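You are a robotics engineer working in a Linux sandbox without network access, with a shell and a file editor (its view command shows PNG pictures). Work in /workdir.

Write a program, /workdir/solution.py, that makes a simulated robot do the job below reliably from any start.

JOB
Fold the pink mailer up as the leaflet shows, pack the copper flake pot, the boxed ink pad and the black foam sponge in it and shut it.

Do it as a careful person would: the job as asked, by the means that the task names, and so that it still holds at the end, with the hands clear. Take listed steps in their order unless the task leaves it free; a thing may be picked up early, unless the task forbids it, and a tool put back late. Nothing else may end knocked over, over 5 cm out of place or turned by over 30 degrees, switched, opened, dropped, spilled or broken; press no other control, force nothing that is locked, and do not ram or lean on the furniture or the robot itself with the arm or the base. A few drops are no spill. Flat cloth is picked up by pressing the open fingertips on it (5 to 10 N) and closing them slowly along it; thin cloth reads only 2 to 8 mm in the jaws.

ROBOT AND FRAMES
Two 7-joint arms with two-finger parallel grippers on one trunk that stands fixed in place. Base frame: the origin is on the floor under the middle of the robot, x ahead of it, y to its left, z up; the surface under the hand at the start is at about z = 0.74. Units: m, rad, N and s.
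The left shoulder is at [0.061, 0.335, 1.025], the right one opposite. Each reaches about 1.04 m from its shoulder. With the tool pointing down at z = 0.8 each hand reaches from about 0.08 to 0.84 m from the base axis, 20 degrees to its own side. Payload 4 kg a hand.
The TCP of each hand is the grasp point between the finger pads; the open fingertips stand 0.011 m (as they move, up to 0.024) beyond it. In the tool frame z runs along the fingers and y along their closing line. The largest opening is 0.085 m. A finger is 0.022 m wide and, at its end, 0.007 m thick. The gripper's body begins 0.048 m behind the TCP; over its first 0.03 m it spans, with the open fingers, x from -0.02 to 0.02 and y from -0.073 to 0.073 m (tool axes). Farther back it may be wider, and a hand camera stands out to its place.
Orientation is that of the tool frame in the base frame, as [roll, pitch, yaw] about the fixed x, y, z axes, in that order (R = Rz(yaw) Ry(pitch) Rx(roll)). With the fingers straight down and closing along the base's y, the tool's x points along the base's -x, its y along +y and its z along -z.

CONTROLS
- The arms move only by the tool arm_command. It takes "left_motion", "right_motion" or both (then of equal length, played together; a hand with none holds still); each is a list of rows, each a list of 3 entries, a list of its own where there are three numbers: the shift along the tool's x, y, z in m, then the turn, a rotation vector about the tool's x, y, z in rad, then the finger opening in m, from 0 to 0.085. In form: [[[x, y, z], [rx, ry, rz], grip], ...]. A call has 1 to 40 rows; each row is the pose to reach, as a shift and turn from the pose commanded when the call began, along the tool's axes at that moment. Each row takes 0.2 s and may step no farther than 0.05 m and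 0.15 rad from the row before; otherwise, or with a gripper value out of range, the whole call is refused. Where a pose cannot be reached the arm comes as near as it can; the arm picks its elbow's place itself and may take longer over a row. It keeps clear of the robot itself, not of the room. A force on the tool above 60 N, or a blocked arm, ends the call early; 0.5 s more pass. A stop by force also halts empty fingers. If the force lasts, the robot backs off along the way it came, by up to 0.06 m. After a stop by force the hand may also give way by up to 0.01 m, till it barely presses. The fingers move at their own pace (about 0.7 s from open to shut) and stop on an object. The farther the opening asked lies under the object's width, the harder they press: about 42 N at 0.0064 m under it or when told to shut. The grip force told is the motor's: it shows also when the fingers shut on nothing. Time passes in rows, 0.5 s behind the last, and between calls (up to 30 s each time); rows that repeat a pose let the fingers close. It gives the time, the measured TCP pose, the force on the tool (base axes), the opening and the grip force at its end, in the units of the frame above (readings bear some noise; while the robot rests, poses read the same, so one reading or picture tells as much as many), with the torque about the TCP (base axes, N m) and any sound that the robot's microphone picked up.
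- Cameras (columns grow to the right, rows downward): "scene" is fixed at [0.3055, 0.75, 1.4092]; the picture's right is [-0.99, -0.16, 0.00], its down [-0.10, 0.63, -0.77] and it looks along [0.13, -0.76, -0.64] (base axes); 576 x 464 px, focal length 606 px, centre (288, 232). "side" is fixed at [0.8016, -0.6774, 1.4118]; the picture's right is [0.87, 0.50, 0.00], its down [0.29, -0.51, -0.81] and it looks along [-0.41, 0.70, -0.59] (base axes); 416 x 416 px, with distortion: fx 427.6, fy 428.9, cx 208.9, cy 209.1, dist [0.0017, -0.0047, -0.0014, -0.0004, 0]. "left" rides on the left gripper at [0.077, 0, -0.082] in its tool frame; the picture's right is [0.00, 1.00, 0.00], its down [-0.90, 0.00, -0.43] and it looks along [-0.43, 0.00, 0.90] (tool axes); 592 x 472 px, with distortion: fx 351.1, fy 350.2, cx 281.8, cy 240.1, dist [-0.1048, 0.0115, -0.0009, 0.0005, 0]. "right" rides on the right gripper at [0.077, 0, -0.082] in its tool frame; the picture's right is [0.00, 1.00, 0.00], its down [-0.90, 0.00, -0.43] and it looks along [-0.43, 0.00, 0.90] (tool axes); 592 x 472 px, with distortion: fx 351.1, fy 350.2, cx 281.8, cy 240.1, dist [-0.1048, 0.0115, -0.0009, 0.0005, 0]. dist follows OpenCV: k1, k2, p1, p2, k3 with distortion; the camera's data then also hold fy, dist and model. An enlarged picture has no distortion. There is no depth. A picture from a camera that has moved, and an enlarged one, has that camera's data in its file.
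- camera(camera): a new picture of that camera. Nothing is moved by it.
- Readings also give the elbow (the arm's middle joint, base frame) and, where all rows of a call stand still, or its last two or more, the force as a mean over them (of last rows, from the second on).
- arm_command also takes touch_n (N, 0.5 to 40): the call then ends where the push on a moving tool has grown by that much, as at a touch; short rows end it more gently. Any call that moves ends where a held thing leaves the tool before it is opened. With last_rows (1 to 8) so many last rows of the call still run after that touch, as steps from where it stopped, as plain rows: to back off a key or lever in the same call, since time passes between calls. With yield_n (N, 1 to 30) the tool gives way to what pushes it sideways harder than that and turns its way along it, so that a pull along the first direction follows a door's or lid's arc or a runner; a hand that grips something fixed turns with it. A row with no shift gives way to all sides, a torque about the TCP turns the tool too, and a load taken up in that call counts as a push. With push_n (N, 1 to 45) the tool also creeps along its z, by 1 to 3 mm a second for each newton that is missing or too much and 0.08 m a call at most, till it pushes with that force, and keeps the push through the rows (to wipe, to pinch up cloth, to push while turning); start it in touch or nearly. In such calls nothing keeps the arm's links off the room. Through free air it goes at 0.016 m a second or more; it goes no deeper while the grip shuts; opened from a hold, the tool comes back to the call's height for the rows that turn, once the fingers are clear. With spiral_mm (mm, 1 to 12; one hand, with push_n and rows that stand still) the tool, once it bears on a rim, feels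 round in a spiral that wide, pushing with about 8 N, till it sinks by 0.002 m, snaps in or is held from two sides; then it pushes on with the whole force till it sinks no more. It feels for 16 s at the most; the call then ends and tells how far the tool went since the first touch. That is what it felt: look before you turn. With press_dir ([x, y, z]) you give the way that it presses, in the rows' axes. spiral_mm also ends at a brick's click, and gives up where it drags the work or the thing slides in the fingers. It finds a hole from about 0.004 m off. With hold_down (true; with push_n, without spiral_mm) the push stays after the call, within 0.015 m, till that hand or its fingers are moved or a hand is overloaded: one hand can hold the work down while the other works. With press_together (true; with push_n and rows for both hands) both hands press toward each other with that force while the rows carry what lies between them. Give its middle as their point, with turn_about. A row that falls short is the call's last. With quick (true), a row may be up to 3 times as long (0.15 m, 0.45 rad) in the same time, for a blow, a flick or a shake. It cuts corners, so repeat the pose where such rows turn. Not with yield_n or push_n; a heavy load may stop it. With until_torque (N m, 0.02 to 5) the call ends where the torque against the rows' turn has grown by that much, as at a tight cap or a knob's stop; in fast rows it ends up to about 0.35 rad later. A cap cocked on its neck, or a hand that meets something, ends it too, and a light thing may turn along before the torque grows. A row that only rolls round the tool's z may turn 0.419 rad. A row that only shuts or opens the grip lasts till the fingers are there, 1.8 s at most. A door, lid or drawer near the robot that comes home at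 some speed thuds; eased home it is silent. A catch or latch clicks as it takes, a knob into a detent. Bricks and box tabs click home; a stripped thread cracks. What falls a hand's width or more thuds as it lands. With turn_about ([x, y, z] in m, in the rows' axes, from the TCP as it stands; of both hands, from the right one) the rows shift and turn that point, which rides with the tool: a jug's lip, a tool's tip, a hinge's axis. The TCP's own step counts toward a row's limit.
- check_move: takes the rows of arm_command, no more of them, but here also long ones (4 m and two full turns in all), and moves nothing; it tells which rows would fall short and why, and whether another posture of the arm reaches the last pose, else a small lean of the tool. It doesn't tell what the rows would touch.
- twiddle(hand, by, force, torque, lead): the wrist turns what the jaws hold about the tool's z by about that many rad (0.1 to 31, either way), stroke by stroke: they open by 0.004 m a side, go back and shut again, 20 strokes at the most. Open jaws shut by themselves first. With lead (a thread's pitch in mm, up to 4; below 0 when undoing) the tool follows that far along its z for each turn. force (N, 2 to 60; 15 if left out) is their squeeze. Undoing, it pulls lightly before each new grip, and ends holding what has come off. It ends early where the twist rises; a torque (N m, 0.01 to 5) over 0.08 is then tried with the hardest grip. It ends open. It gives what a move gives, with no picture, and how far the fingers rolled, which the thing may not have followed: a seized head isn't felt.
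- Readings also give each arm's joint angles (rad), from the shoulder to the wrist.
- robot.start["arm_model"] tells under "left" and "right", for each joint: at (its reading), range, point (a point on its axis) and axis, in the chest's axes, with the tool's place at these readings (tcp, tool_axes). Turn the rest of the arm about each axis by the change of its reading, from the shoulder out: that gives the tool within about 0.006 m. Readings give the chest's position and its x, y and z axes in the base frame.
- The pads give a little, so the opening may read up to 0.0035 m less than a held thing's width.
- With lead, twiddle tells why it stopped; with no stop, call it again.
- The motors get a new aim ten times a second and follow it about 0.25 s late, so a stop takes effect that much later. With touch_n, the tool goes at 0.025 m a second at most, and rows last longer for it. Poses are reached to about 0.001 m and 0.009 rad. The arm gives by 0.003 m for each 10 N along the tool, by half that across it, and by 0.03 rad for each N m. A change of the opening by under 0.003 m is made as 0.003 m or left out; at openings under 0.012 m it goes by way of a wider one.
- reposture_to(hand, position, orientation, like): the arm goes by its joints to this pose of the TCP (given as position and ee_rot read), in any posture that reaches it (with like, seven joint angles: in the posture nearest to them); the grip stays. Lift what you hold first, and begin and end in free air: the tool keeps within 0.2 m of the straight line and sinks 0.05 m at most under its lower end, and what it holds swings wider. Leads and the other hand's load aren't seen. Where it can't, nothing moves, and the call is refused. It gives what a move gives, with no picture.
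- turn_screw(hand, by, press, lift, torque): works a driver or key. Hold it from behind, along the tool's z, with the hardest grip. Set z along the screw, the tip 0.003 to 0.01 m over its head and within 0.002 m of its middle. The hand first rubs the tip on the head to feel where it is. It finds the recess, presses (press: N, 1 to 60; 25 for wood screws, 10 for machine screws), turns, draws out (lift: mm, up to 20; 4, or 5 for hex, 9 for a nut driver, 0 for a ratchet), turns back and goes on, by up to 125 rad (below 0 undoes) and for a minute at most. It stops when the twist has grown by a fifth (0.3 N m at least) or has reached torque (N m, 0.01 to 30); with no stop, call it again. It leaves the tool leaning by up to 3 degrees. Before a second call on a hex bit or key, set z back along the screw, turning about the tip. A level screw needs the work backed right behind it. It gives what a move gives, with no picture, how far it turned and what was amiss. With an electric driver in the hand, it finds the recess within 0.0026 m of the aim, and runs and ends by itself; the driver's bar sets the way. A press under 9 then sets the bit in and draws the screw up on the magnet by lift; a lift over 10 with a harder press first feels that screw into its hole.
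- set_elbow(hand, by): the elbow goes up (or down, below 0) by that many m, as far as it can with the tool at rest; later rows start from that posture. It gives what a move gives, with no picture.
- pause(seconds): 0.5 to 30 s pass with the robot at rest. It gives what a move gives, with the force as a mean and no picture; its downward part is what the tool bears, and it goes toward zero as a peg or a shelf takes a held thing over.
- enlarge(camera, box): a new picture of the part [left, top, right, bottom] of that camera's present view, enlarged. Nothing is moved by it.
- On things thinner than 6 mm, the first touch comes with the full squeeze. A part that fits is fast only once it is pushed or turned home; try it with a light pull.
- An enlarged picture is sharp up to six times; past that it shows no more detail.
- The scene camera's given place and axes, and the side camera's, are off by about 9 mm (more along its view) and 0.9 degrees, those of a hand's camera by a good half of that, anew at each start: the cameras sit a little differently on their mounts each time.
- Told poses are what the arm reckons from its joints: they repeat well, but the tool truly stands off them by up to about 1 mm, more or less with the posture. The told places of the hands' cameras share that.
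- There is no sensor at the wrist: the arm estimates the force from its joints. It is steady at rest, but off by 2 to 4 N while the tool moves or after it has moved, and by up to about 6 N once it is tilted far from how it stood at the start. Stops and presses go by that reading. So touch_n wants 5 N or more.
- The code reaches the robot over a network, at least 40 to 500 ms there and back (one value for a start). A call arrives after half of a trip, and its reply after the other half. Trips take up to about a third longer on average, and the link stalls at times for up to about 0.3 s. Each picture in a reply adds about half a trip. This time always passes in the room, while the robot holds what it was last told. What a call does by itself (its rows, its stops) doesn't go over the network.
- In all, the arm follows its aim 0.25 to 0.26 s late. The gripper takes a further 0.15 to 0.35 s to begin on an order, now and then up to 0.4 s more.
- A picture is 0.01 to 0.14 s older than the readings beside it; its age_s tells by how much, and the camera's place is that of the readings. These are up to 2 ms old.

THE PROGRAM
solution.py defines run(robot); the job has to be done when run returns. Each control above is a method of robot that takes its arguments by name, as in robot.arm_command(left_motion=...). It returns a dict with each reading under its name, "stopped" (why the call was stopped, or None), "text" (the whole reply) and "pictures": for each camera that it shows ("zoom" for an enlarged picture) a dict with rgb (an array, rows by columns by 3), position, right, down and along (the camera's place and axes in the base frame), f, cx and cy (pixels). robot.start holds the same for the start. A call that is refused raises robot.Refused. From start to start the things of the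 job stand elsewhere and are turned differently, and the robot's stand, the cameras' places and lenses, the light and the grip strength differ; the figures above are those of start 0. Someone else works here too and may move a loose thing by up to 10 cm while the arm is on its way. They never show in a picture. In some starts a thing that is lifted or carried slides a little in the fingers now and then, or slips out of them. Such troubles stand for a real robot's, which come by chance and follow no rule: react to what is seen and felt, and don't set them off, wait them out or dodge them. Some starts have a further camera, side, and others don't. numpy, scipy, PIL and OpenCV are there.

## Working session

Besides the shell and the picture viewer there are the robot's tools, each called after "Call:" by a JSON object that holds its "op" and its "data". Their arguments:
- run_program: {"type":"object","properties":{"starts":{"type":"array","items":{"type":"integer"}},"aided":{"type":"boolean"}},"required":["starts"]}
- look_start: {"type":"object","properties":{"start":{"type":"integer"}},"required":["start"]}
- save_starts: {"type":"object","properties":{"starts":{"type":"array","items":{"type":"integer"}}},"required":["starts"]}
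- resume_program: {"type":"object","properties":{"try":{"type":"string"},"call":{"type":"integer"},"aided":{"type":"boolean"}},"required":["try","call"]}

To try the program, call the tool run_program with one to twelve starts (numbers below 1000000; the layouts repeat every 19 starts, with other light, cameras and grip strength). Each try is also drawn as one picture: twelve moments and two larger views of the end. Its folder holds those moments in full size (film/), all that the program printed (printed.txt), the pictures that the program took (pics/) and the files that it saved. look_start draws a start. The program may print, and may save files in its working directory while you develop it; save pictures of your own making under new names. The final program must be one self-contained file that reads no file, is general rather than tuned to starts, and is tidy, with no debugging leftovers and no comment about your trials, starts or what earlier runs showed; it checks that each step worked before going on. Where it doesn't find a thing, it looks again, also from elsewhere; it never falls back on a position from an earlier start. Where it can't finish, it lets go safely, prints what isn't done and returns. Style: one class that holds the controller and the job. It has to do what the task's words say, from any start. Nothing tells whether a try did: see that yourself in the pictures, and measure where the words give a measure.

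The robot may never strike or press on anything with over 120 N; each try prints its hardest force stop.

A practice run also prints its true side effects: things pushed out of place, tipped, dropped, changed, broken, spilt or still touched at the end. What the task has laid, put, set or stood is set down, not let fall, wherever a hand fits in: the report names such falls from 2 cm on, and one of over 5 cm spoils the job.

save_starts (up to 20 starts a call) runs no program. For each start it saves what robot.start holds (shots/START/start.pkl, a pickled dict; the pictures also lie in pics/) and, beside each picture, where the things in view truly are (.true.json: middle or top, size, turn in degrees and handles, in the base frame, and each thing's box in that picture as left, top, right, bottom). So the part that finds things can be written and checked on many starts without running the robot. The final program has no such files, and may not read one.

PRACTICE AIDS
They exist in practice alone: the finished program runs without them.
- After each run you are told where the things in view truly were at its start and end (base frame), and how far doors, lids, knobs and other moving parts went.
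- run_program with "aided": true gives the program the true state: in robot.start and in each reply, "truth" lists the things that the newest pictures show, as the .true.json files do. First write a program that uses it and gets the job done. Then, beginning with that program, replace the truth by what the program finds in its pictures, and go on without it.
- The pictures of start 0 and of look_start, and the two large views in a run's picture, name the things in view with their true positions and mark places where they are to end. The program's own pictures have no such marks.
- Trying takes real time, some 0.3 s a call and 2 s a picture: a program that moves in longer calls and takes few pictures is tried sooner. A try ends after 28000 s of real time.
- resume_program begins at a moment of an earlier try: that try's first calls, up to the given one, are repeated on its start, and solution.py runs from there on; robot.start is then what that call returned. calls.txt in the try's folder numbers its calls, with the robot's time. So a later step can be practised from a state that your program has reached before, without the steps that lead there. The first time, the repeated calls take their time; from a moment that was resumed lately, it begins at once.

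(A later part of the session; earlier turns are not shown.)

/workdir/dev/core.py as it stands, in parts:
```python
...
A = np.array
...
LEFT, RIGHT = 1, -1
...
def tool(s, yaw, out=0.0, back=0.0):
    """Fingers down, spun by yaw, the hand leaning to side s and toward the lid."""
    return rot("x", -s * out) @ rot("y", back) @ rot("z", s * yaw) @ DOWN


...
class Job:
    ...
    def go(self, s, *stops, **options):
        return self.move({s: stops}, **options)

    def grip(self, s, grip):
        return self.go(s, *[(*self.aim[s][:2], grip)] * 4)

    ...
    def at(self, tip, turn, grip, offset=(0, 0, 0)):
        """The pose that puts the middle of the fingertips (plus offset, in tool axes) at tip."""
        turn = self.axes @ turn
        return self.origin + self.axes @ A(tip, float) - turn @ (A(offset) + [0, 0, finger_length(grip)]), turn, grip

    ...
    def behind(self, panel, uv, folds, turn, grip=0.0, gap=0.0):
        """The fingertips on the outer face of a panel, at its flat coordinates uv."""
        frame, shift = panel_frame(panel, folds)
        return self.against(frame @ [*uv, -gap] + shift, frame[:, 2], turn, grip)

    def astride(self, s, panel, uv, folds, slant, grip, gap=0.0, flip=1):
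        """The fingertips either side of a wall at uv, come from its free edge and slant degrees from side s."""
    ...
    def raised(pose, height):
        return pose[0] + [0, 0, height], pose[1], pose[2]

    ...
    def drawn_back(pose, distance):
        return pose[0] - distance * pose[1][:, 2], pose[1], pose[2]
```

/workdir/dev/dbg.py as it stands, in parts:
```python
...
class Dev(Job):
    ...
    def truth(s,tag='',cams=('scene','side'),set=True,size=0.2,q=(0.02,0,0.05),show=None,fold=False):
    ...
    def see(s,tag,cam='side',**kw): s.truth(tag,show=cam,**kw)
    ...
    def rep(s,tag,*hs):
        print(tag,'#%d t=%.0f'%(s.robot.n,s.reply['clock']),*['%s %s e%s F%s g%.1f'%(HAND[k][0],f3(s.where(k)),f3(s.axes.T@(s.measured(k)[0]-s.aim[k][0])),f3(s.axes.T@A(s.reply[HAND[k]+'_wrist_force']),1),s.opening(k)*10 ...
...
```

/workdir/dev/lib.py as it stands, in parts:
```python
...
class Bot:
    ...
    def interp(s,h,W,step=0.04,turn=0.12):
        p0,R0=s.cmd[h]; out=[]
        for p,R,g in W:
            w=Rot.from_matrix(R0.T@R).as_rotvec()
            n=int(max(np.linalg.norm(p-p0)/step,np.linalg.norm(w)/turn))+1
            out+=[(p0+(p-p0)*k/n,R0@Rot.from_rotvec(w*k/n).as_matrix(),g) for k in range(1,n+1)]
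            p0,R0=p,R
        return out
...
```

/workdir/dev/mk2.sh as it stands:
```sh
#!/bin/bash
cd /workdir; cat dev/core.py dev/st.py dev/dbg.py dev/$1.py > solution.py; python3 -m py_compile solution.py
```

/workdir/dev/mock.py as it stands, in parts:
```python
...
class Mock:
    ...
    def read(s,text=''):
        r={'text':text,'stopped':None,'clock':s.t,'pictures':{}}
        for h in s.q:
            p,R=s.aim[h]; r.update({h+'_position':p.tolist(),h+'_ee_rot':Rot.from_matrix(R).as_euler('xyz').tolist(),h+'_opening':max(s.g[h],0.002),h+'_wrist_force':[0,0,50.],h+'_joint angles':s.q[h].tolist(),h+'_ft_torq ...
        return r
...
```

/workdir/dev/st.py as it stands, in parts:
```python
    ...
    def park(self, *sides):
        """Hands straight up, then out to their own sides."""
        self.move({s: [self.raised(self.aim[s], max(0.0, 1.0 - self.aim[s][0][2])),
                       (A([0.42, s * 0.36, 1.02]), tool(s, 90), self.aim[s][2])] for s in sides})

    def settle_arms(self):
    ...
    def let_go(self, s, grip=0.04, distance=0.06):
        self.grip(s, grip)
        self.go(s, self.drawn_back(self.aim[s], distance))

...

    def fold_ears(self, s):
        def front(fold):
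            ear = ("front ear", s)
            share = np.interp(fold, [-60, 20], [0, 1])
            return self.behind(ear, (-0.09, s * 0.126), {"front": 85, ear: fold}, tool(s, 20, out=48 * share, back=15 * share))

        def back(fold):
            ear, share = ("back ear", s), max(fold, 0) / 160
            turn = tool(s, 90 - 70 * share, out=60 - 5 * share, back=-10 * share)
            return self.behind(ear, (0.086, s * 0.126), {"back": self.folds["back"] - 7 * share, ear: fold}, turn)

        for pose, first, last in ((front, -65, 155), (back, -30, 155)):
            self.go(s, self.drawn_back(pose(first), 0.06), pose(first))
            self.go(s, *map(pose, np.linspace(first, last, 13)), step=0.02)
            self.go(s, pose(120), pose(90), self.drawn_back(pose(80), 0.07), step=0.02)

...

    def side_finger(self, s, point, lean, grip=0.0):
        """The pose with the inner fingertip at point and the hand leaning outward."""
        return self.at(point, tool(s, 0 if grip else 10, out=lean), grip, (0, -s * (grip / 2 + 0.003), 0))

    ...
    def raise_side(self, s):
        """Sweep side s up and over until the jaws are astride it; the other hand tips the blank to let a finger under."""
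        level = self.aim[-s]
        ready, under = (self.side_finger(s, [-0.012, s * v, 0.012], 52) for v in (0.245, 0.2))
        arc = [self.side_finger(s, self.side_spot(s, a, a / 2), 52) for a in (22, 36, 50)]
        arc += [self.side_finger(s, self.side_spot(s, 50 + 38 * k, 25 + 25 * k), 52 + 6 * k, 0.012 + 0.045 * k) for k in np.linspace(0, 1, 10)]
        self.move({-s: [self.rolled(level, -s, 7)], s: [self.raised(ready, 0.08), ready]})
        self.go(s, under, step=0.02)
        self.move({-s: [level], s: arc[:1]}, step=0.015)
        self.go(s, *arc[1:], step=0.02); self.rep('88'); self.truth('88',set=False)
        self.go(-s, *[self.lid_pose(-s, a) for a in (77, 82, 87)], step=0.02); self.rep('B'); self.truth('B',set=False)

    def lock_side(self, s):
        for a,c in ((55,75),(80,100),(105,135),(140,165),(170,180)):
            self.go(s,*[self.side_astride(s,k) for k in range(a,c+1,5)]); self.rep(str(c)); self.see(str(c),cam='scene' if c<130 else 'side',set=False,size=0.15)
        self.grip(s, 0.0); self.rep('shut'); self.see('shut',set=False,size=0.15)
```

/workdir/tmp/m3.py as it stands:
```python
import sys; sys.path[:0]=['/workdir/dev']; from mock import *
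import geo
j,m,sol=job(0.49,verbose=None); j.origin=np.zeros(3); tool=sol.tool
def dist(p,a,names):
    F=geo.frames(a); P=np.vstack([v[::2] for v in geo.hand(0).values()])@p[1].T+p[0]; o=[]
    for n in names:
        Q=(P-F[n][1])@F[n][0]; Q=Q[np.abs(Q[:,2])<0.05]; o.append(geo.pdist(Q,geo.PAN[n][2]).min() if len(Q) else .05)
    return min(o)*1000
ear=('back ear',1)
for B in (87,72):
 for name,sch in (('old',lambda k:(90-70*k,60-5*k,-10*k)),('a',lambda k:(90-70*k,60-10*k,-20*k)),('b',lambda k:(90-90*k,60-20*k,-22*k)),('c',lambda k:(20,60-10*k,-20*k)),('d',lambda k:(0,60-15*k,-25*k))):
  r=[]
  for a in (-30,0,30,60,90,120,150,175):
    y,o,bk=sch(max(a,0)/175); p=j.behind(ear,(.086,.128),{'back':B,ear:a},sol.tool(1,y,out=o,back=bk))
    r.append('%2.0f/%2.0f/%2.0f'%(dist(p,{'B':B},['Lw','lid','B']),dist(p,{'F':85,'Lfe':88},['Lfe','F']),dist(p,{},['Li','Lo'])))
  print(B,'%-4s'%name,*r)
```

```bash
cd /workdir && python3 - <<'EOF'
s=open('dev/st.py').read()
i=s.index('    def fold_ears'); j=s.index('    def side_finger')
s=s[:i]+'''    def fold_ear(self, s, wall, upright, first, last=178):
        """Push an ear right round against its wall, so that it stays square when it springs back."""
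        ear = (wall + " ear", s)

        def pose(fold):
            if wall == "front":
                u, out, back = -0.09, np.interp(fold, [-60, 20], [0, 48]), np.interp(fold, [-60, 20, 175], [0, 15, 20])
            else:
                u, out, back = 0.086, np.interp(fold, [0, 175], [60, 50]), np.interp(fold, [0, 175], [0, -20])
            return self.behind(ear, (u, s * 0.127), {wall: upright, ear: fold}, tool(s, 20, out, back))

        self.go(s, self.raised(self.drawn_back(pose(first), 0.06), 0.03), self.drawn_back(pose(first), 0.06), pose(first))
        self.go(s, *map(pose, np.linspace(first, last, 15)), step=0.02); self.rep('ear'); self.truth('ear',set=False)
        self.go(s, pose(150), pose(120), pose(90), self.drawn_back(pose(80), 0.07), step=0.02)

    def lid_pose(self, s, fold, grip=0.0, gap=0.0):
        folds = {"back": fold, "lid": np.interp(fold, [55, 87], [0, 3.5])}
        return *self.astride(s, "lid", (0.2, s * 0.072), folds, 70, 0.0, gap)[:2], grip

    def hold_lid(self, s, to):
        start = self.folds["back"]
        self.go(s, self.raised(self.lid_pose(s, start, 0.06, 0.09), 0.05), self.lid_pose(s, start, 0.06, 0.09), self.lid_pose(s, start, 0.06))
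        self.grip(s, 0.0)
        self.go(s, *[self.lid_pose(s, a) for a in np.linspace(start, to, 4)], step=0.02); self.rep('up'); self.truth('up',set=False)

'''+s[j:]
s=s.replace("for a in (77, 82, 87)], step=0.02)","for a in (87,)], step=0.01)")
s=s.replace("""((55,75),(80,100),(105,135),(140,165),(170,180))""","((55,100),(105,165),(170,180))").replace("self.see(str(c),cam='scene' if c<130 else 'side',set=False,size=0.15)","self.truth(str(c),set=False)").replace("""self.grip(s, 0.0); self.rep('shut'); self.see('shut',set=False,size=0.15)""","""self.grip(s, 0.0); self.rep('shut'); self.truth('shut',set=False)""")
open('dev/st.py','w').write(s)
EOF
cat > dev/x1.py <<'EOF'
def exp(b):
    b.folds={'front':83,'back':84}; b.origin=A([0.487,0.0,0.74]); s=LEFT
    b.aim[LEFT]=(*b.aim[LEFT][:2],0.0)
    b.park(RIGHT); b.let_go(LEFT,distance=0.09); b.park(LEFT); b.see('alone',fold=True)
    b.hold_lid(RIGHT,85); b.fold_ear(s,'front',83,45); b.fold_ear(s,'back',85,45); b.see('ears',cam='scene',set=False)
    b.raise_side(s); b.lock_side(s); print(b.reply['text'])
    b.grip(s,0.04); b.park(s); b.let_go(RIGHT,distance=0.09); b.park(RIGHT); b.see('end'); b.see('end',cam='scene')
EOF
dev/mk2.sh x1; cat > tmp/m4.py <<'EOF'
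import sys; sys.path[:0]=['/workdir/dev']; from mock import *
j,m,sol=job(0.487); j.folds={'front':85,'back':84}
m.verbose=None; j.settle_arms(); m.verbose=True; s=1
j.hold_lid(-s,85); j.fold_ear(s,'front',83,45); j.fold_ear(s,'back',85,45); j.raise_side(s); j.lock_side(s)
EOF
python3 tmp/m4.py | cut -c1-150
```

```text
3 hold_lid r [-21  58 -24  94 -60  61 139] near:J7 36 |J6|min 61
4 hold_lid r [-23  59 -27  94 -57  59 137] near:J7 37 |J6|min 59
5 hold_lid r [-25  59 -31  95 -55  57 137] near:J7 38 |J6|min 57
6 fold_ear l [-38  74 -61  99  16  47 153] near:J7 12 |J6|min 47
7 fold_ear l [-31  86 -75  95  35  53 131] near:J7 25 |J6|min 48
8 fold_ear l [-42  85 -83  89  35  67 135] near:J2 39 |J6|min 54
9 fold_ear l [-50  95 -79 104  53  35 128] near:J2 31 |J6|min 35
10 fold_ear l [-19  59 -35 122  49 -26 107] near:J4 23 |J6|min 0
11 fold_ear l [-58  91 -83 114  60  35 118] near:J4 23 |J6|min 8
12 raise_side l [-64 101 -87 103  56  59 144] near:J2 25 |J6|min 43 r [-32  66 -37  93 -51  58 138] near:J7 35 |J6|min 58
13 raise_side l [-60 100 -85 106  59  53 138] near:J2 26 |J6|min 53
14 raise_side l [-59  96 -87 108  57  53 135] near:J2 27 |J6|min 53 r [-29  62 -38  95 -48  52 133] near:J7 39 |J6|min 52
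15 raise_side l [-47  98 -88 111  63  41 133] near:J2 28 |J6|min 41
16 raise_side r [-31  62 -40  97 -48  49 136] near:J7 39 |J6|min 49
17 lock_side l [-30  74 -80 109  67  46 110] near:J2 32 |J6|min 40
18 lock_side l [-10  64 -70  99  64  63 100] near:J4 36 |J6|min 47
19 lock_side l [ -6  63 -67  97  64  67 100] near:J4 46 |J6|min 64
20 lock_side l [ -6  63 -67  97  63  66 100] near:J4 48 |J6|min 66
```

```bash
cd /workdir && sed -i 's/np.interp(fold, \[0, 175\], \[60, 50\]), np.interp(fold, \[0, 175\], \[0, -20\])/np.interp(fold, [0, 175], [60, 56]), np.interp(fold, [0, 175], [0, -12])/' dev/st.py && dev/mk2.sh x1 && python3 tmp/m4.py | sed -n 7,9p | cut -c1-150; sed -i "s/for name,sch in .*/for name,sch in (('e',lambda k:(20,60-4*k,-12*k)),):/" tmp/m3.py; python3 tmp/m3.py; tail -1 runs/042_start8/calls.txt
```

```text
9 fold_ear l [-50  97 -81 102  51  40 132] near:J2 29 |J6|min 40
10 fold_ear l [-38  80 -63 113  65   5 105] near:J2 28 |J6|min 5
11 fold_ear l [-58  94 -85 108  52  41 127] near:J4 31 |J6|min 11
87 e    30/50/23 29/75/21 28/56/20 24/34/20 19/15/22 19/14/23 15/ 9/23  4/17/23
72 e    19/50/17 28/80/18 33/64/20 33/43/26 27/25/30 24/21/30 15/19/29  3/27/25
121 253.6 s camera
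```

Call:
{"op": "resume_program", "data": {"try": "042_start8", "call": 121, "aided": true}}

```text
start 8: the program ran to its end; ended at 353 s after 55 calls; force stops 0; side effects: none; picture: runs/043_start8/film.png
truly, at the start (base frame, m): pink mailer middle [0.376, 0.015, 0.741], turned -89.0 degrees; copper flake pot middle [0.301, 0.36, 0.756], turned 168.0 degrees; pink mailer inside top [0.38, 0.015, 0.743], turned -89.0 degrees; boxed ink pad middle [0.312, -0.302, 0.751], turned -135.0 degrees; black foam sponge middle [0.442, -0.252, 0.749]; pink mailer right inner wall middle [0.381, -0.179, 0.741], turned to 0.0 degrees (shut 90.0, open 0.0); pink mailer right back ear middle [0.466, -0.098, 0.741], turned to 0.0 degrees (shut 90.0, open 0.0); pink mailer right wall top middle [0.38, -0.145, 0.741], turned to 0.0 degrees (shut 90.0, open 0.0); pink mailer right lid wing middle [0.554, -0.086, 0.741], turned to 0.0 degrees (shut 90.0, open 0.0); pink mailer right outer wall middle [0.379, -0.11, 0.741], turned to -0.0 degrees (shut 90.0, open 0.0); pink mailer left back ear middle [0.46, 0.132, 0.741], turned to 0.0 degrees (shut 90.0, open 0.0); pink mailer left wall top middle [0.372, 0.175, 0.741], turned to 0.0 degrees (shut 90.0, open 0.0); pink mailer left outer wall middle [0.373, 0.14, 0.741], turned to -0.0 degrees (shut 90.0, open 0.0); pink mailer left inner wall middle [0.371, 0.209, 0.741], turned to 0.0 degrees (shut 90.0, open 0.0); pink mailer right front ear middle [0.292, -0.102, 0.741], turned to -0.0 degrees (shut 90.0, open 0.0); pink mailer left lid wing middle [0.548, 0.125, 0.741], turned to 0.0 degrees (shut 90.0, open 0.0)
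truly, at the end (base frame, m): pink mailer middle [0.486, 0.001, 0.741], turned -91.0 degrees; copper flake pot middle [0.301, 0.36, 0.756], turned 168.0 degrees; pink mailer inside top [0.49, 0.001, 0.743], turned -91.0 degrees; boxed ink pad middle [0.312, -0.302, 0.751], turned -135.0 degrees; black foam sponge middle [0.436, -0.255, 0.749]; pink mailer right lid wing middle [0.548, -0.105, 0.86], turned to -0.4 degrees (shut 90.0, open 0.0); pink mailer left wall top middle [0.487, 0.133, 0.794], turned to 51.9 degrees (shut 90.0, open 0.0); pink mailer left lid wing middle [0.55, 0.105, 0.86], turned to 0.3 degrees (shut 90.0, open 0.0); pink mailer left inner wall middle [0.487, 0.106, 0.814], turned to 43.9 degrees (shut 90.0, open 0.0); pink mailer right wall top middle [0.485, -0.089, 0.805], turned to 75.7 degrees (shut 90.0, open 0.0); pink mailer left outer wall middle [0.487, 0.114, 0.766], turned to 51.1 degrees (shut 90.0, open 0.0); pink mailer left front ear middle [0.452, 0.092, 0.774], turned to 87.7 degrees (shut 90.0, open 0.0); pink mailer right front ear middle [0.45, -0.089, 0.774], turned to 89.5 degrees (shut 90.0, open 0.0); pink mailer right outer wall middle [0.485, -0.093, 0.773], turned to 89.7 degrees (shut 90.0, open 0.0); pink mailer right inner wall middle [0.485, -0.086, 0.775], turned to 103.4 degrees (shut 90.0, open 0.0); pink mailer right back ear middle [0.518, -0.09, 0.773], turned to 89.5 degrees (shut 90.0, open 0.0)
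truly, parts that move: pink mailer right inner wall turns from 90 (shut) to 0 (open) degrees: 0 at the start, 0 to 104.6 on the way, 103.4 at the end; pink mailer right back ear turns from 90 (shut) to 0 (open) degrees: 0 at the start, 0 to 104.3 on the way, 89.5 at the end; pink mailer right wall top turns from 90 (shut) to 0 (open) degrees: 0 at the start, 0 to 84 on the way, 75.7 at the end; pink mailer right lid wing turns from 90 (shut) to 0 (open) degrees: 0 at the start, -1 to 1.5 on the way, -0.4 at the end; pink mailer right outer wall turns from 90 (shut) to 0 (open) degrees: -0 at the start, -0 to 92 on the way, 89.7 at the end; pink mailer left back ear turns from 90 (shut) to 0 (open) degrees: 0 at the start, 0 to 172 on the way, 89.4 at the end; pink mailer left wall top turns from 90 (shut) to 0 (open) degrees: 0 at the start, 0 to 90.9 on the way, 51.9 at the end; pink mailer left outer wall turns from 90 (shut) to 0 (open) degrees: -0 at the start, -0 to 90.7 on the way, 51.1 at the end
 ears Lbe=94 Lfe=90 Li=1 Lt=1 Rbe=90 Rt=76 lid=4 ([0.488, 0.001, 0.742], -1.0, 0)
88 #29 t=317 l [-11.8 85.8 72.9] e[0.2 0.2 0.9] F[1.2 2.4 4.0] g57.6 r [64.8 -72.3 145.3] e[0.4 -0.3 0.5] F[-0.5 -1.7 3.4] g2.9
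  #31 88 Lbe=94 Lfe=93 Li=13 Lo=91 Lt=22 Rbe=90 Rt=76 lid=4 ([0.486, -0.001, 0.741], 0.0, 0)
B #32 t=319 l [-11.9 86.2 72.5] e[0.1 0.7 0.5] F[0.8 2.4 3.7] g57.1 r [60.2 -72.3 145.2] e[1.0 -0.3 0.3] F[2.5 -0.3 4.3] g2.9
  #34 B Lbe=95 Lfe=93 Li=13 Lo=91 Lt=23 Rbe=90 Rt=76 lid=6 ([0.486, -0.001, 0.741], 0.0, 0)
100 #35 t=323 l [-11.6 74.6 53.5] e[0.4 -0.1 0.5] F[2.2 0.9 3.9] g48.7 r [59.7 -72.4 145.3] e[0.5 -0.4 0.4] F[1.4 -1.1 4.4] g2.9
  #37 100 F=83 Lbe=94 Lfe=91 Li=12 Lo=90 Lt=78 Rt=76 lid=5 ([0.486, -0.001, 0.741], 0.0, 0)
165 #38 t=328 l [-11.8 85.1 31.2] e[0.2 -0.3 0.9] F[-2.5 -1.0 2.3] g19.2 r [59.1 -71.8 145.3] e[-0.1 0.2 0.4] F[1.1 -0.4 4.9] g2.9
  #40 165 B=86 F=84 Lbe=90 Lfe=89 Li=72 Lo=89 Lt=91 Rt=76 lid=4 ([0.486, 0.0, 0.741], 0.0, 0)
180 #41 t=331 l [-11.8 87.3 30.7] e[0.1 -2.3 2.7] F[-0.6 -3.9 3.8] g18.7 r [58.4 -70.6 145.5] e[-0.7 1.4 0.6] F[1.4 1.5 4.0] g2.9
  #43 180 B=86 F=84 Lbe=89 Lfe=89 Li=75 Lo=89 Lt=90 Rt=76 lid=4 ([0.486, 0.001, 0.741], 0.0, 0)
shut #44 t=334 l [-11.7 87.5 30.7] e[0.2 -2.1 2.7] F[-0.5 -3.6 4.1] g18.7 r [58.4 -70.6 145.5] e[-0.7 1.4 0.6] F[1.4 1.5 4.1] g2.9
  #46 shut B=86 F=84 Lbe=89 Lfe=89 Li=76 Lo=89 Lt=89 Rt=76 lid=4 ([0.486, 0.001, 0.741], 0.0, 0)
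clock: 334.1
left_position: [0.4752, 0.0879, 0.7947]
left_ee_rot: [-3.126, 0.003, 3.138]
left_wrist_force: [-0.5, -3.6, 4.1]
left_mean force: [-0.47, -3.62, 3.98]
left_ft_torque: [-0.23, -0.2, -0.09]
left_opening: 0.0187
left_grip_force: 27.5
left_joint angles: [0.063, 0.866, -0.756, 1.709, 0.74, 0.864, 2.005]
left_elbow: [0.377, 0.3169, 1.301]
right_position: [0.5454, -0.0932, 0.8937]
right_ee_rot: [3.109, -1.223, 1.604]
right_wrist_force: [1.4, 1.5, 4.1]
right_mean force: [1.29, 1.5, 4.12]
right_ft_torque: [-0.25, 0.23, 0.16]
right_opening: 0.0029
right_grip_force: 33.2
right_joint angles: [-0.628, 1.185, -0.902, 1.691, -0.611, 0.742, 2.194]
right_elbow: [0.3689, -0.564, 1.1881]
left joints allow a turn about the tool's z of: [1.396, -6.283]
chest position: [-0.0003, -0.0, 1.0247]
chest axes: [[1.0, 0.0, 0.0001], [0.0, 1.0, 0.0], [-0.0001, 0.0, 1.0]]
  #53 end B~=86 Lfe=88 Li=44 Lo=51 Lt=52 Rbe=90 Rfe=90 Ri=103 Ro=90 Rt=76 ([0.486, 0.001, 0.741], -1.0, 0)
  #55 end B~=86 Lfe=88 Li=44 Lo=51 Lt=52 Rbe=90 Rfe=90 Ri=103 Ro=90 Rt=76 ([0.486, 0.001, 0.741], -1.0, 0)
```

```bash
cd /workdir && sed -n 164,168p runs/043_start8/calls.txt; head -12 runs/043_start8/printed.txt | cut -c1-200; cat > dev/x1.py <<'EOF'
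def exp(b):
    b.folds={'front':83,'back':86}; b.origin=A([0.486,0.001,0.74]); s=LEFT
    b.aim[RIGHT]=(*b.aim[RIGHT][:2],0.0); b.aim[LEFT]=(*b.aim[LEFT][:2],0.0)
    def P(lean,z=0.0305,g=0.0,v=0.0885): return b.at([-0.012,s*v,z],tool(s,0,out=lean),g)
    for lean in (4,8,12,6,0):
        b.go(s,P(lean),pace=0.03); b.rep(str(lean),s); b.truth('',set=False)
    print([k for k in b.reply if 'left' not in k and 'right' not in k])
    b.grip(s,0.04); b.see('rel',cam='scene',set=False,size=0.13)
EOF
dev/mk2.sh x1
```

```text
164 332.3 s camera
165 334.1 s arm_command
166 334.5 s camera
167 335.1 s camera
168 337.8 s arm_command
  #7 alone B~=84 Lbe=75 Lfe=78 Li=1 Lt=1 Rfe=90 Ri=104 Ro=90 Rt=76 ([0.487, 0.0, 0.741], 0.0, 0)
up #10 t=279 l [-66.9 359.9 257.2] e[0.1 -0.1 -0.4] F[0.0 -0.8 -0.9] g40.1 r [65.6 -72.0 145.1] e[1.2 -0.0 0.4] F[1.1 -1.8 4.0] g2.9
  #12 up B=84 F=83 Rbe=90 Rfe=90 Ri=104 Ro=90 Rt=76 lid=4 ([0.486, -0.001, 0.741], 0.0, 0)
ear #14 t=290 l [-46.6 53.4 36.4] e[0.3 -0.0 -0.0] F[1.7 -1.0 0.9] g0.0 r [64.4 -71.6 145.2] e[0.1 0.5 0.5] F[1.6 -0.6 3.6] g3.1
  #16 ear B=84 F=83 Lbe=75 Lfe=166 Lt=1 Rt=76 Rw=2 lid=3 ([0.484, -0.002, 0.742], 2.0, 0)
ear #19 t=301 l [43.9 53.1 31.6] e[-0.7 -0.3 -0.5] F[-1.4 0.4 2.4] g0.0 r [65.2 -71.9 145.3] e[0.7 0.1 0.5] F[2.2 -1.2 3.5] g3.1
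  #21 ear B=84 F=83 Lbe=172 Lfe=90 Lt=1 Rt=76 Rw=-1 lid=4 ([0.488, 0.001, 0.741], -1.0, 0)
  #25 ears Lbe=94 Lfe=90 Li=1 Lt=1 Rbe=90 Rt=76 lid=4 ([0.488, 0.001, 0.742], -1.0, 0)
88 #29 t=317 l [-11.8 85.8 72.9] e[0.2 0.2 0.9] F[1.2 2.4 4.0] g57.6 r [64.8 -72.3 145.3] e[0.4 -0.3 0.5] F[-0.5 -1.7 3.4] g2.9
  #31 88 Lbe=94 Lfe=93 Li=13 Lo=91 Lt=22 Rbe=90 Rt=76 lid=4 ([0.486, -0.001, 0.741], 0.0, 0)
B #32 t=319 l [-11.9 86.2 72.5] e[0.1 0.7 0.5] F[0.8 2.4 3.7] g57.1 r [60.2 -72.3 145.2] e[1.0 -0.3 0.3] F[2.5 -0.3 4.3] g2.9
  #34 B Lbe=95 Lfe=93 Li=13 Lo=91 Lt=23 Rbe=90 Rt=76 lid=6 ([0.486, -0.001, 0.741], 0.0, 0)
```

Call:
{"op": "resume_program", "data": {"try": "043_start8", "call": 167, "aided": true}}

```text
start 8: the program ran to its end; ended at 354 s after 19 calls; force stops 0; side effects: order box lid is still touched; order box right dust is still touched; picture: runs/044_start8/film.png
truly, at the start (base frame, m): pink mailer middle [0.376, 0.015, 0.741], turned -89.0 degrees; copper flake pot middle [0.301, 0.36, 0.756], turned 168.0 degrees; pink mailer inside top [0.38, 0.015, 0.743], turned -89.0 degrees; boxed ink pad middle [0.312, -0.302, 0.751], turned -135.0 degrees; black foam sponge middle [0.442, -0.252, 0.749]; pink mailer right inner wall middle [0.381, -0.179, 0.741], turned to 0.0 degrees (shut 90.0, open 0.0); pink mailer right back ear middle [0.466, -0.098, 0.741], turned to 0.0 degrees (shut 90.0, open 0.0); pink mailer right wall top middle [0.38, -0.145, 0.741], turned to 0.0 degrees (shut 90.0, open 0.0); pink mailer right lid wing middle [0.554, -0.086, 0.741], turned to 0.0 degrees (shut 90.0, open 0.0); pink mailer right outer wall middle [0.379, -0.11, 0.741], turned to -0.0 degrees (shut 90.0, open 0.0); pink mailer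 left back ear middle [0.46, 0.132, 0.741], turned to 0.0 degrees (shut 90.0, open 0.0); pink mailer left wall top middle [0.372, 0.175, 0.741], turned to 0.0 degrees (shut 90.0, open 0.0); pink mailer left outer wall middle [0.373, 0.14, 0.741], turned to -0.0 degrees (shut 90.0, open 0.0); pink mailer left inner wall middle [0.371, 0.209, 0.741], turned to 0.0 degrees (shut 90.0, open 0.0); pink mailer right front ear middle [0.292, -0.102, 0.741], turned to -0.0 degrees (shut 90.0, open 0.0); pink mailer left lid wing middle [0.548, 0.125, 0.741], turned to 0.0 degrees (shut 90.0, open 0.0)
truly, at the end (base frame, m): pink mailer middle [0.485, 0.001, 0.742], turned -90.0 degrees; copper flake pot middle [0.301, 0.36, 0.756], turned 168.0 degrees; pink mailer inside top [0.489, 0.001, 0.743], turned -90.0 degrees; boxed ink pad middle [0.312, -0.302, 0.751], turned -135.0 degrees; pink mailer left wall top middle [0.486, 0.091, 0.806], turned to 73.5 degrees (shut 90.0, open 0.0); pink mailer left inner wall middle [0.486, 0.088, 0.776], turned to 105.6 degrees (shut 90.0, open 0.0); pink mailer left outer wall middle [0.486, 0.095, 0.773], turned to 89.7 degrees (shut 90.0, open 0.0); pink mailer left front ear middle [0.451, 0.091, 0.774], turned to 89.5 degrees (shut 90.0, open 0.0); pink mailer right lid wing middle [0.546, -0.104, 0.86], turned to -0.3 degrees (shut 90.0, open 0.0); pink mailer left back ear middle [0.519, 0.091, 0.773], turned to 89.5 degrees (shut 90.0, open 0.0); pink mailer left lid wing middle [0.546, 0.106, 0.86], turned to 0.3 degrees (shut 90.0, open 0.0); pink mailer lid middle [0.546, 0.001, 0.859], turned to 4.2 degrees (shut 90.0, open 0.0); pink mailer front wall middle [0.426, 0.001, 0.773], turned to 84.2 degrees (shut 90.0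, open 0.0); pink mailer tuck flap middle [0.545, 0.001, 0.942], turned to 0.0 degrees (shut 90.0, open 0.0); pink mailer right wall top middle [0.485, -0.089, 0.805], turned to 75.7 degrees (shut 90.0, open 0.0); pink mailer back wall middle [0.544, 0.001, 0.773], turned to 86.1 degrees (shut 90.0, open 0.0)
truly, parts that move: pink mailer right inner wall turns from 90 (shut) to 0 (open) degrees: 0 at the start, 0 to 103.5 on the way, 103.5 at the end; pink mailer right back ear turns from 90 (shut) to 0 (open) degrees: 0 at the start, 0 to 89.5 on the way, 89.5 at the end; pink mailer right wall top turns from 90 (shut) to 0 (open) degrees: 0 at the start, 0 to 75.7 on the way, 75.7 at the end; pink mailer right lid wing turns from 90 (shut) to 0 (open) degrees: 0 at the start, -1 to 1.5 on the way, -0.3 at the end; pink mailer right outer wall turns from 90 (shut) to 0 (open) degrees: -0 at the start, -0 to 89.7 on the way, 89.7 at the end; pink mailer left back ear turns from 90 (shut) to 0 (open) degrees: 0 at the start, 0 to 172 on the way, 89.5 at the end; pink mailer left wall top turns from 90 (shut) to 0 (open) degrees: 0 at the start, 0 to 90.9 on the way, 73.5 at the end; pink mailer left outer wall turns from 90 (shut) to 0 (open) degrees: -0 at the start, -0 to 90.7 on the way, 89.7 at the end
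4 #1 t=337 l [-11.2 89.8 31.5] e[0.7 1.0 1.1] F[1.7 -2.0 7.1] g10.8
  #3  F=84 Lbe=90 Lfe=90 Li=110 Lo=90 Lt=69 Rt=76 lid=4 ([0.485, 0.002, 0.741], 0.0, 0)
8 #4 t=340 l [-12.3 89.9 31.5] e[-0.5 0.2 1.1] F[0.0 -5.8 8.3] g11.5
  #6  F=84 Lbe=90 Lfe=90 Li=110 Lo=90 Lt=67 Rt=76 lid=4 ([0.485, 0.002, 0.742], 0.0, 0)
12 #7 t=342 l [-11.9 89.1 31.8] e[-0.1 -0.6 1.5] F[-3.0 -3.6 12.5] g13.7
  #9  F=84 Lbe=90 Lfe=90 Li=111 Lo=90 Lt=62 Rt=76 lid=4 ([0.485, 0.002, 0.742], 0.0, 0)
6 #10 t=345 l [-12.1 90.7 31.3] e[-0.4 1.3 0.8] F[-2.5 -4.1 6.7] g11.3
  #12  F=84 Lbe=90 Lfe=90 Li=111 Lo=90 Lt=69 Rt=76 lid=4 ([0.485, 0.002, 0.742], 0.0, 0)
0 #13 t=348 l [-11.9 90.7 31.2] e[0.0 1.9 0.7] F[-1.3 2.1 5.1] g9.1
  #15  F=84 Lbe=90 Lfe=90 Li=107 Lo=90 Lt=73 Rt=76 lid=4 ([0.485, 0.002, 0.741], 0.0, 0)
['stopped', 'text', 'clock', 'chest position', 'chest axes', 'truth', 'pictures']
  #19 rel F=84 Lbe=90 Lfe=90 Li=106 Lo=90 Lt=74 Rt=76 lid=4 ([0.485, 0.001, 0.742], 0.0, 0)
```

```bash
cd /workdir
tail -1 runs/044_start8/calls.txt; cat > dev/x1.py <<'EOF'
def exp(b):
    b.folds={'front':83,'back':86}; b.origin=A([0.485,0.001,0.74]); s=LEFT
    b.aim[RIGHT]=(*b.aim[RIGHT][:2],0.0)
    def P(lean,z=0.0305,g=0.0,v=0.0902): return *b.at([-0.012,s*v,z],tool(s,0,out=lean),0.0)[:2],g
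    for k in range(2):
        b.go(s,P(10,g=0.025)); b.grip(s,0.0); b.rep('shut',s); b.truth('',set=False)
        for lean in (5,0,-4):
            b.go(s,P(lean),pace=0.03); b.rep(str(lean),s); b.truth('',set=False)
        b.go(s,P(0),pace=0.03); b.grip(s,0.025); b.truth('rel',set=False)
    b.see('rel',cam='scene',set=False,size=0.13)
EOF
dev/mk2.sh x1
```

```text
186 353.5 s camera
```

Call:
{"op": "resume_program", "data": {"try": "044_start8", "call": 186, "aided": true}}

```text
start 8: the program ran to its end; ended at 391 s after 37 calls; force stops 0; side effects: order box lid is still touched; order box right dust is still touched; picture: runs/045_start8/film.png
truly, at the start (base frame, m): pink mailer middle [0.376, 0.015, 0.741], turned -89.0 degrees; copper flake pot middle [0.301, 0.36, 0.756], turned 168.0 degrees; pink mailer inside top [0.38, 0.015, 0.743], turned -89.0 degrees; boxed ink pad middle [0.312, -0.302, 0.751], turned -135.0 degrees; black foam sponge middle [0.442, -0.252, 0.749]; pink mailer right inner wall middle [0.381, -0.179, 0.741], turned to 0.0 degrees (shut 90.0, open 0.0); pink mailer right back ear middle [0.466, -0.098, 0.741], turned to 0.0 degrees (shut 90.0, open 0.0); pink mailer right wall top middle [0.38, -0.145, 0.741], turned to 0.0 degrees (shut 90.0, open 0.0); pink mailer right lid wing middle [0.554, -0.086, 0.741], turned to 0.0 degrees (shut 90.0, open 0.0); pink mailer right outer wall middle [0.379, -0.11, 0.741], turned to -0.0 degrees (shut 90.0, open 0.0); pink mailer left back ear middle [0.46, 0.132, 0.741], turned to 0.0 degrees (shut 90.0, open 0.0); pink mailer left wall top middle [0.372, 0.175, 0.741], turned to 0.0 degrees (shut 90.0, open 0.0); pink mailer left outer wall middle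 [0.373, 0.14, 0.741], turned to -0.0 degrees (shut 90.0, open 0.0); pink mailer left inner wall middle [0.371, 0.209, 0.741], turned to 0.0 degrees (shut 90.0, open 0.0); pink mailer right front ear middle [0.292, -0.102, 0.741], turned to -0.0 degrees (shut 90.0, open 0.0); pink mailer left lid wing middle [0.548, 0.125, 0.741], turned to 0.0 degrees (shut 90.0, open 0.0)
truly, at the end (base frame, m): pink mailer middle [0.487, 0.001, 0.742], turned -90.0 degrees; copper flake pot middle [0.301, 0.36, 0.756], turned 168.0 degrees; pink mailer inside top [0.491, 0.001, 0.744], turned -90.0 degrees; pink mailer left wall top middle [0.487, 0.091, 0.806], turned to 80.8 degrees (shut 90.0, open 0.0); pink mailer left inner wall middle [0.487, 0.088, 0.776], turned to 98.4 degrees (shut 90.0, open 0.0); pink mailer left outer wall middle [0.487, 0.095, 0.775], turned to 89.6 degrees (shut 90.0, open 0.0); pink mailer left front ear middle [0.454, 0.091, 0.774], turned to 89.5 degrees (shut 90.0, open 0.0); pink mailer right lid wing middle [0.546, -0.105, 0.86], turned to -0.2 degrees (shut 90.0, open 0.0); pink mailer left back ear middle [0.52, 0.091, 0.774], turned to 89.5 degrees (shut 90.0, open 0.0); pink mailer lid middle [0.546, 0.001, 0.86], turned to 3.4 degrees (shut 90.0, open 0.0); pink mailer left lid wing middle [0.546, 0.106, 0.861], turned to 0.3 degrees (shut 90.0, open 0.0); pink mailer front wall middle [0.429, 0.001, 0.773], turned to 87.5 degrees (shut 90.0, open 0.0); pink mailer right wall top middle [0.487, -0.089, 0.805], turned to 75.7 degrees (shut 90.0, open 0.0); pink mailer tuck flap middle [0.545, 0.0, 0.943], turned to 0.0 degrees (shut 90.0, open 0.0); pink mailer back wall middle [0.545, 0.001, 0.774], turned to 87.1 degrees (shut 90.0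, open 0.0); pink mailer right back ear middle [0.519, -0.089, 0.773], turned to 89.5 degrees (shut 90.0, open 0.0)
truly, parts that move: pink mailer right inner wall turns from 90 (shut) to 0 (open) degrees: 0 at the start, 0 to 0 on the way, 0 at the end; pink mailer right back ear turns from 90 (shut) to 0 (open) degrees: 0 at the start, 0 to 89.5 on the way, 89.5 at the end; pink mailer right wall top turns from 90 (shut) to 0 (open) degrees: 0 at the start, 0 to 75.7 on the way, 75.7 at the end; pink mailer right lid wing turns from 90 (shut) to 0 (open) degrees: 0 at the start, -0.6 to 0 on the way, -0.2 at the end; pink mailer right outer wall turns from 90 (shut) to 0 (open) degrees: -0 at the start, -0 to -0 on the way, -0 at the end; pink mailer left back ear turns from 90 (shut) to 0 (open) degrees: 0 at the start, 0 to 90 on the way, 89.5 at the end; pink mailer left wall top turns from 90 (shut) to 0 (open) degrees: 0 at the start, 0 to 88.6 on the way, 80.8 at the end; pink mailer left outer wall turns from 90 (shut) to 0 (open) degrees: -0 at the start, -0 to 90.4 on the way, 89.6 at the end
shut #2 t=358 l [-13.0 89.5 27.3] e[-0.9 -1.6 -3.0] F[0.9 -5.1 -0.9] g14.4
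  #4  B=86 F=84 Lbe=90 Lfe=90 Li=107 Lo=90 Lt=73 Rbe=90 Rt=76 lid=4 ([0.485, 0.003, 0.742], 0.0, 0)
   >> 5 heard: click, click
5 #5 t=360 l [-12.7 90.8 27.5] e[-0.5 -0.1 -2.9] F[-2.9 -3.7 0.4] g11.3
  #7  B=86 F=84 Lbe=90 Lfe=90 Li=100 Lo=90 Lt=81 Rbe=90 Rt=76 lid=5 ([0.485, 0.002, 0.742], 0.0, 0)
0 #8 t=363 l [-12.3 90.5 27.9] e[-0.2 0.3 -2.6] F[-0.7 -1.9 0.3] g9.6
  #10  B=86 F=86 Lbe=90 Lfe=90 Li=99 Lo=90 Lt=82 Rbe=90 Rt=76 lid=4 ([0.486, 0.002, 0.742], 0.0, 0)
-4 #11 t=366 l [-11.7 90.1 29.2] e[0.4 0.7 -1.2] F[-1.7 0.7 1.0] g10.1
  #13  B=87 F=87 Lbe=90 Lfe=90 Li=98 Lo=90 Lt=82 Rbe=90 Rt=76 lid=4 ([0.486, 0.001, 0.742], 0.0, 1)
  #17 rel B=87 F=87 Lbe=90 Lfe=90 Li=99 Lo=90 Lt=80 Rbe=90 Rt=76 lid=4 ([0.486, 0.001, 0.742], 0.0, 0)
shut #19 t=375 l [-13.0 89.6 28.2] e[-0.8 -1.6 -2.1] F[1.0 -3.8 3.3] g14.4
  #21  B=87 F=87 Lbe=90 Lfe=90 Li=99 Lo=90 Lt=81 Rbe=90 Rt=76 lid=4 ([0.485, 0.003, 0.742], 0.0, 0)
5 #22 t=378 l [-12.6 90.6 28.0] e[-0.3 -0.4 -2.4] F[1.3 -4.1 -0.5] g11.3
  #24  B=87 F=87 Lbe=90 Lfe=90 Li=99 Lo=90 Lt=81 Rbe=90 Rt=76 lid=4 ([0.486, 0.002, 0.742], 0.0, 0)
0 #25 t=380 l [-12.0 90.7 27.8] e[0.2 0.4 -2.7] F[0.6 -0.7 1.7] g9.6
  #27  B=87 F=87 Lbe=90 Lfe=90 Li=99 Lo=90 Lt=82 Rbe=90 Rt=76 lid=3 ([0.486, 0.002, 0.742], 0.0, 0)
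-4 #28 t=383 l [-12.0 90.3 29.2] e[0.1 0.8 -1.2] F[0.4 0.8 2.3] g10.1
  #30  B=87 F=87 Lbe=90 Lfe=90 Li=98 Lo=90 Lt=82 Rbe=90 Rt=76 lid=3 ([0.486, 0.002, 0.742], 0.0, 1)
  #34 rel B=87 F=87 Lbe=90 Lfe=90 Li=98 Lo=90 Lt=81 Rbe=90 Rt=76 lid=3 ([0.486, 0.001, 0.742], 0.0, 0)
  #37 rel B=87 F=88 Lbe=90 Lfe=90 Li=98 Lo=90 Lt=81 Rbe=90 Rt=76 lid=3 ([0.487, 0.001, 0.742], 0.0, 0)
```

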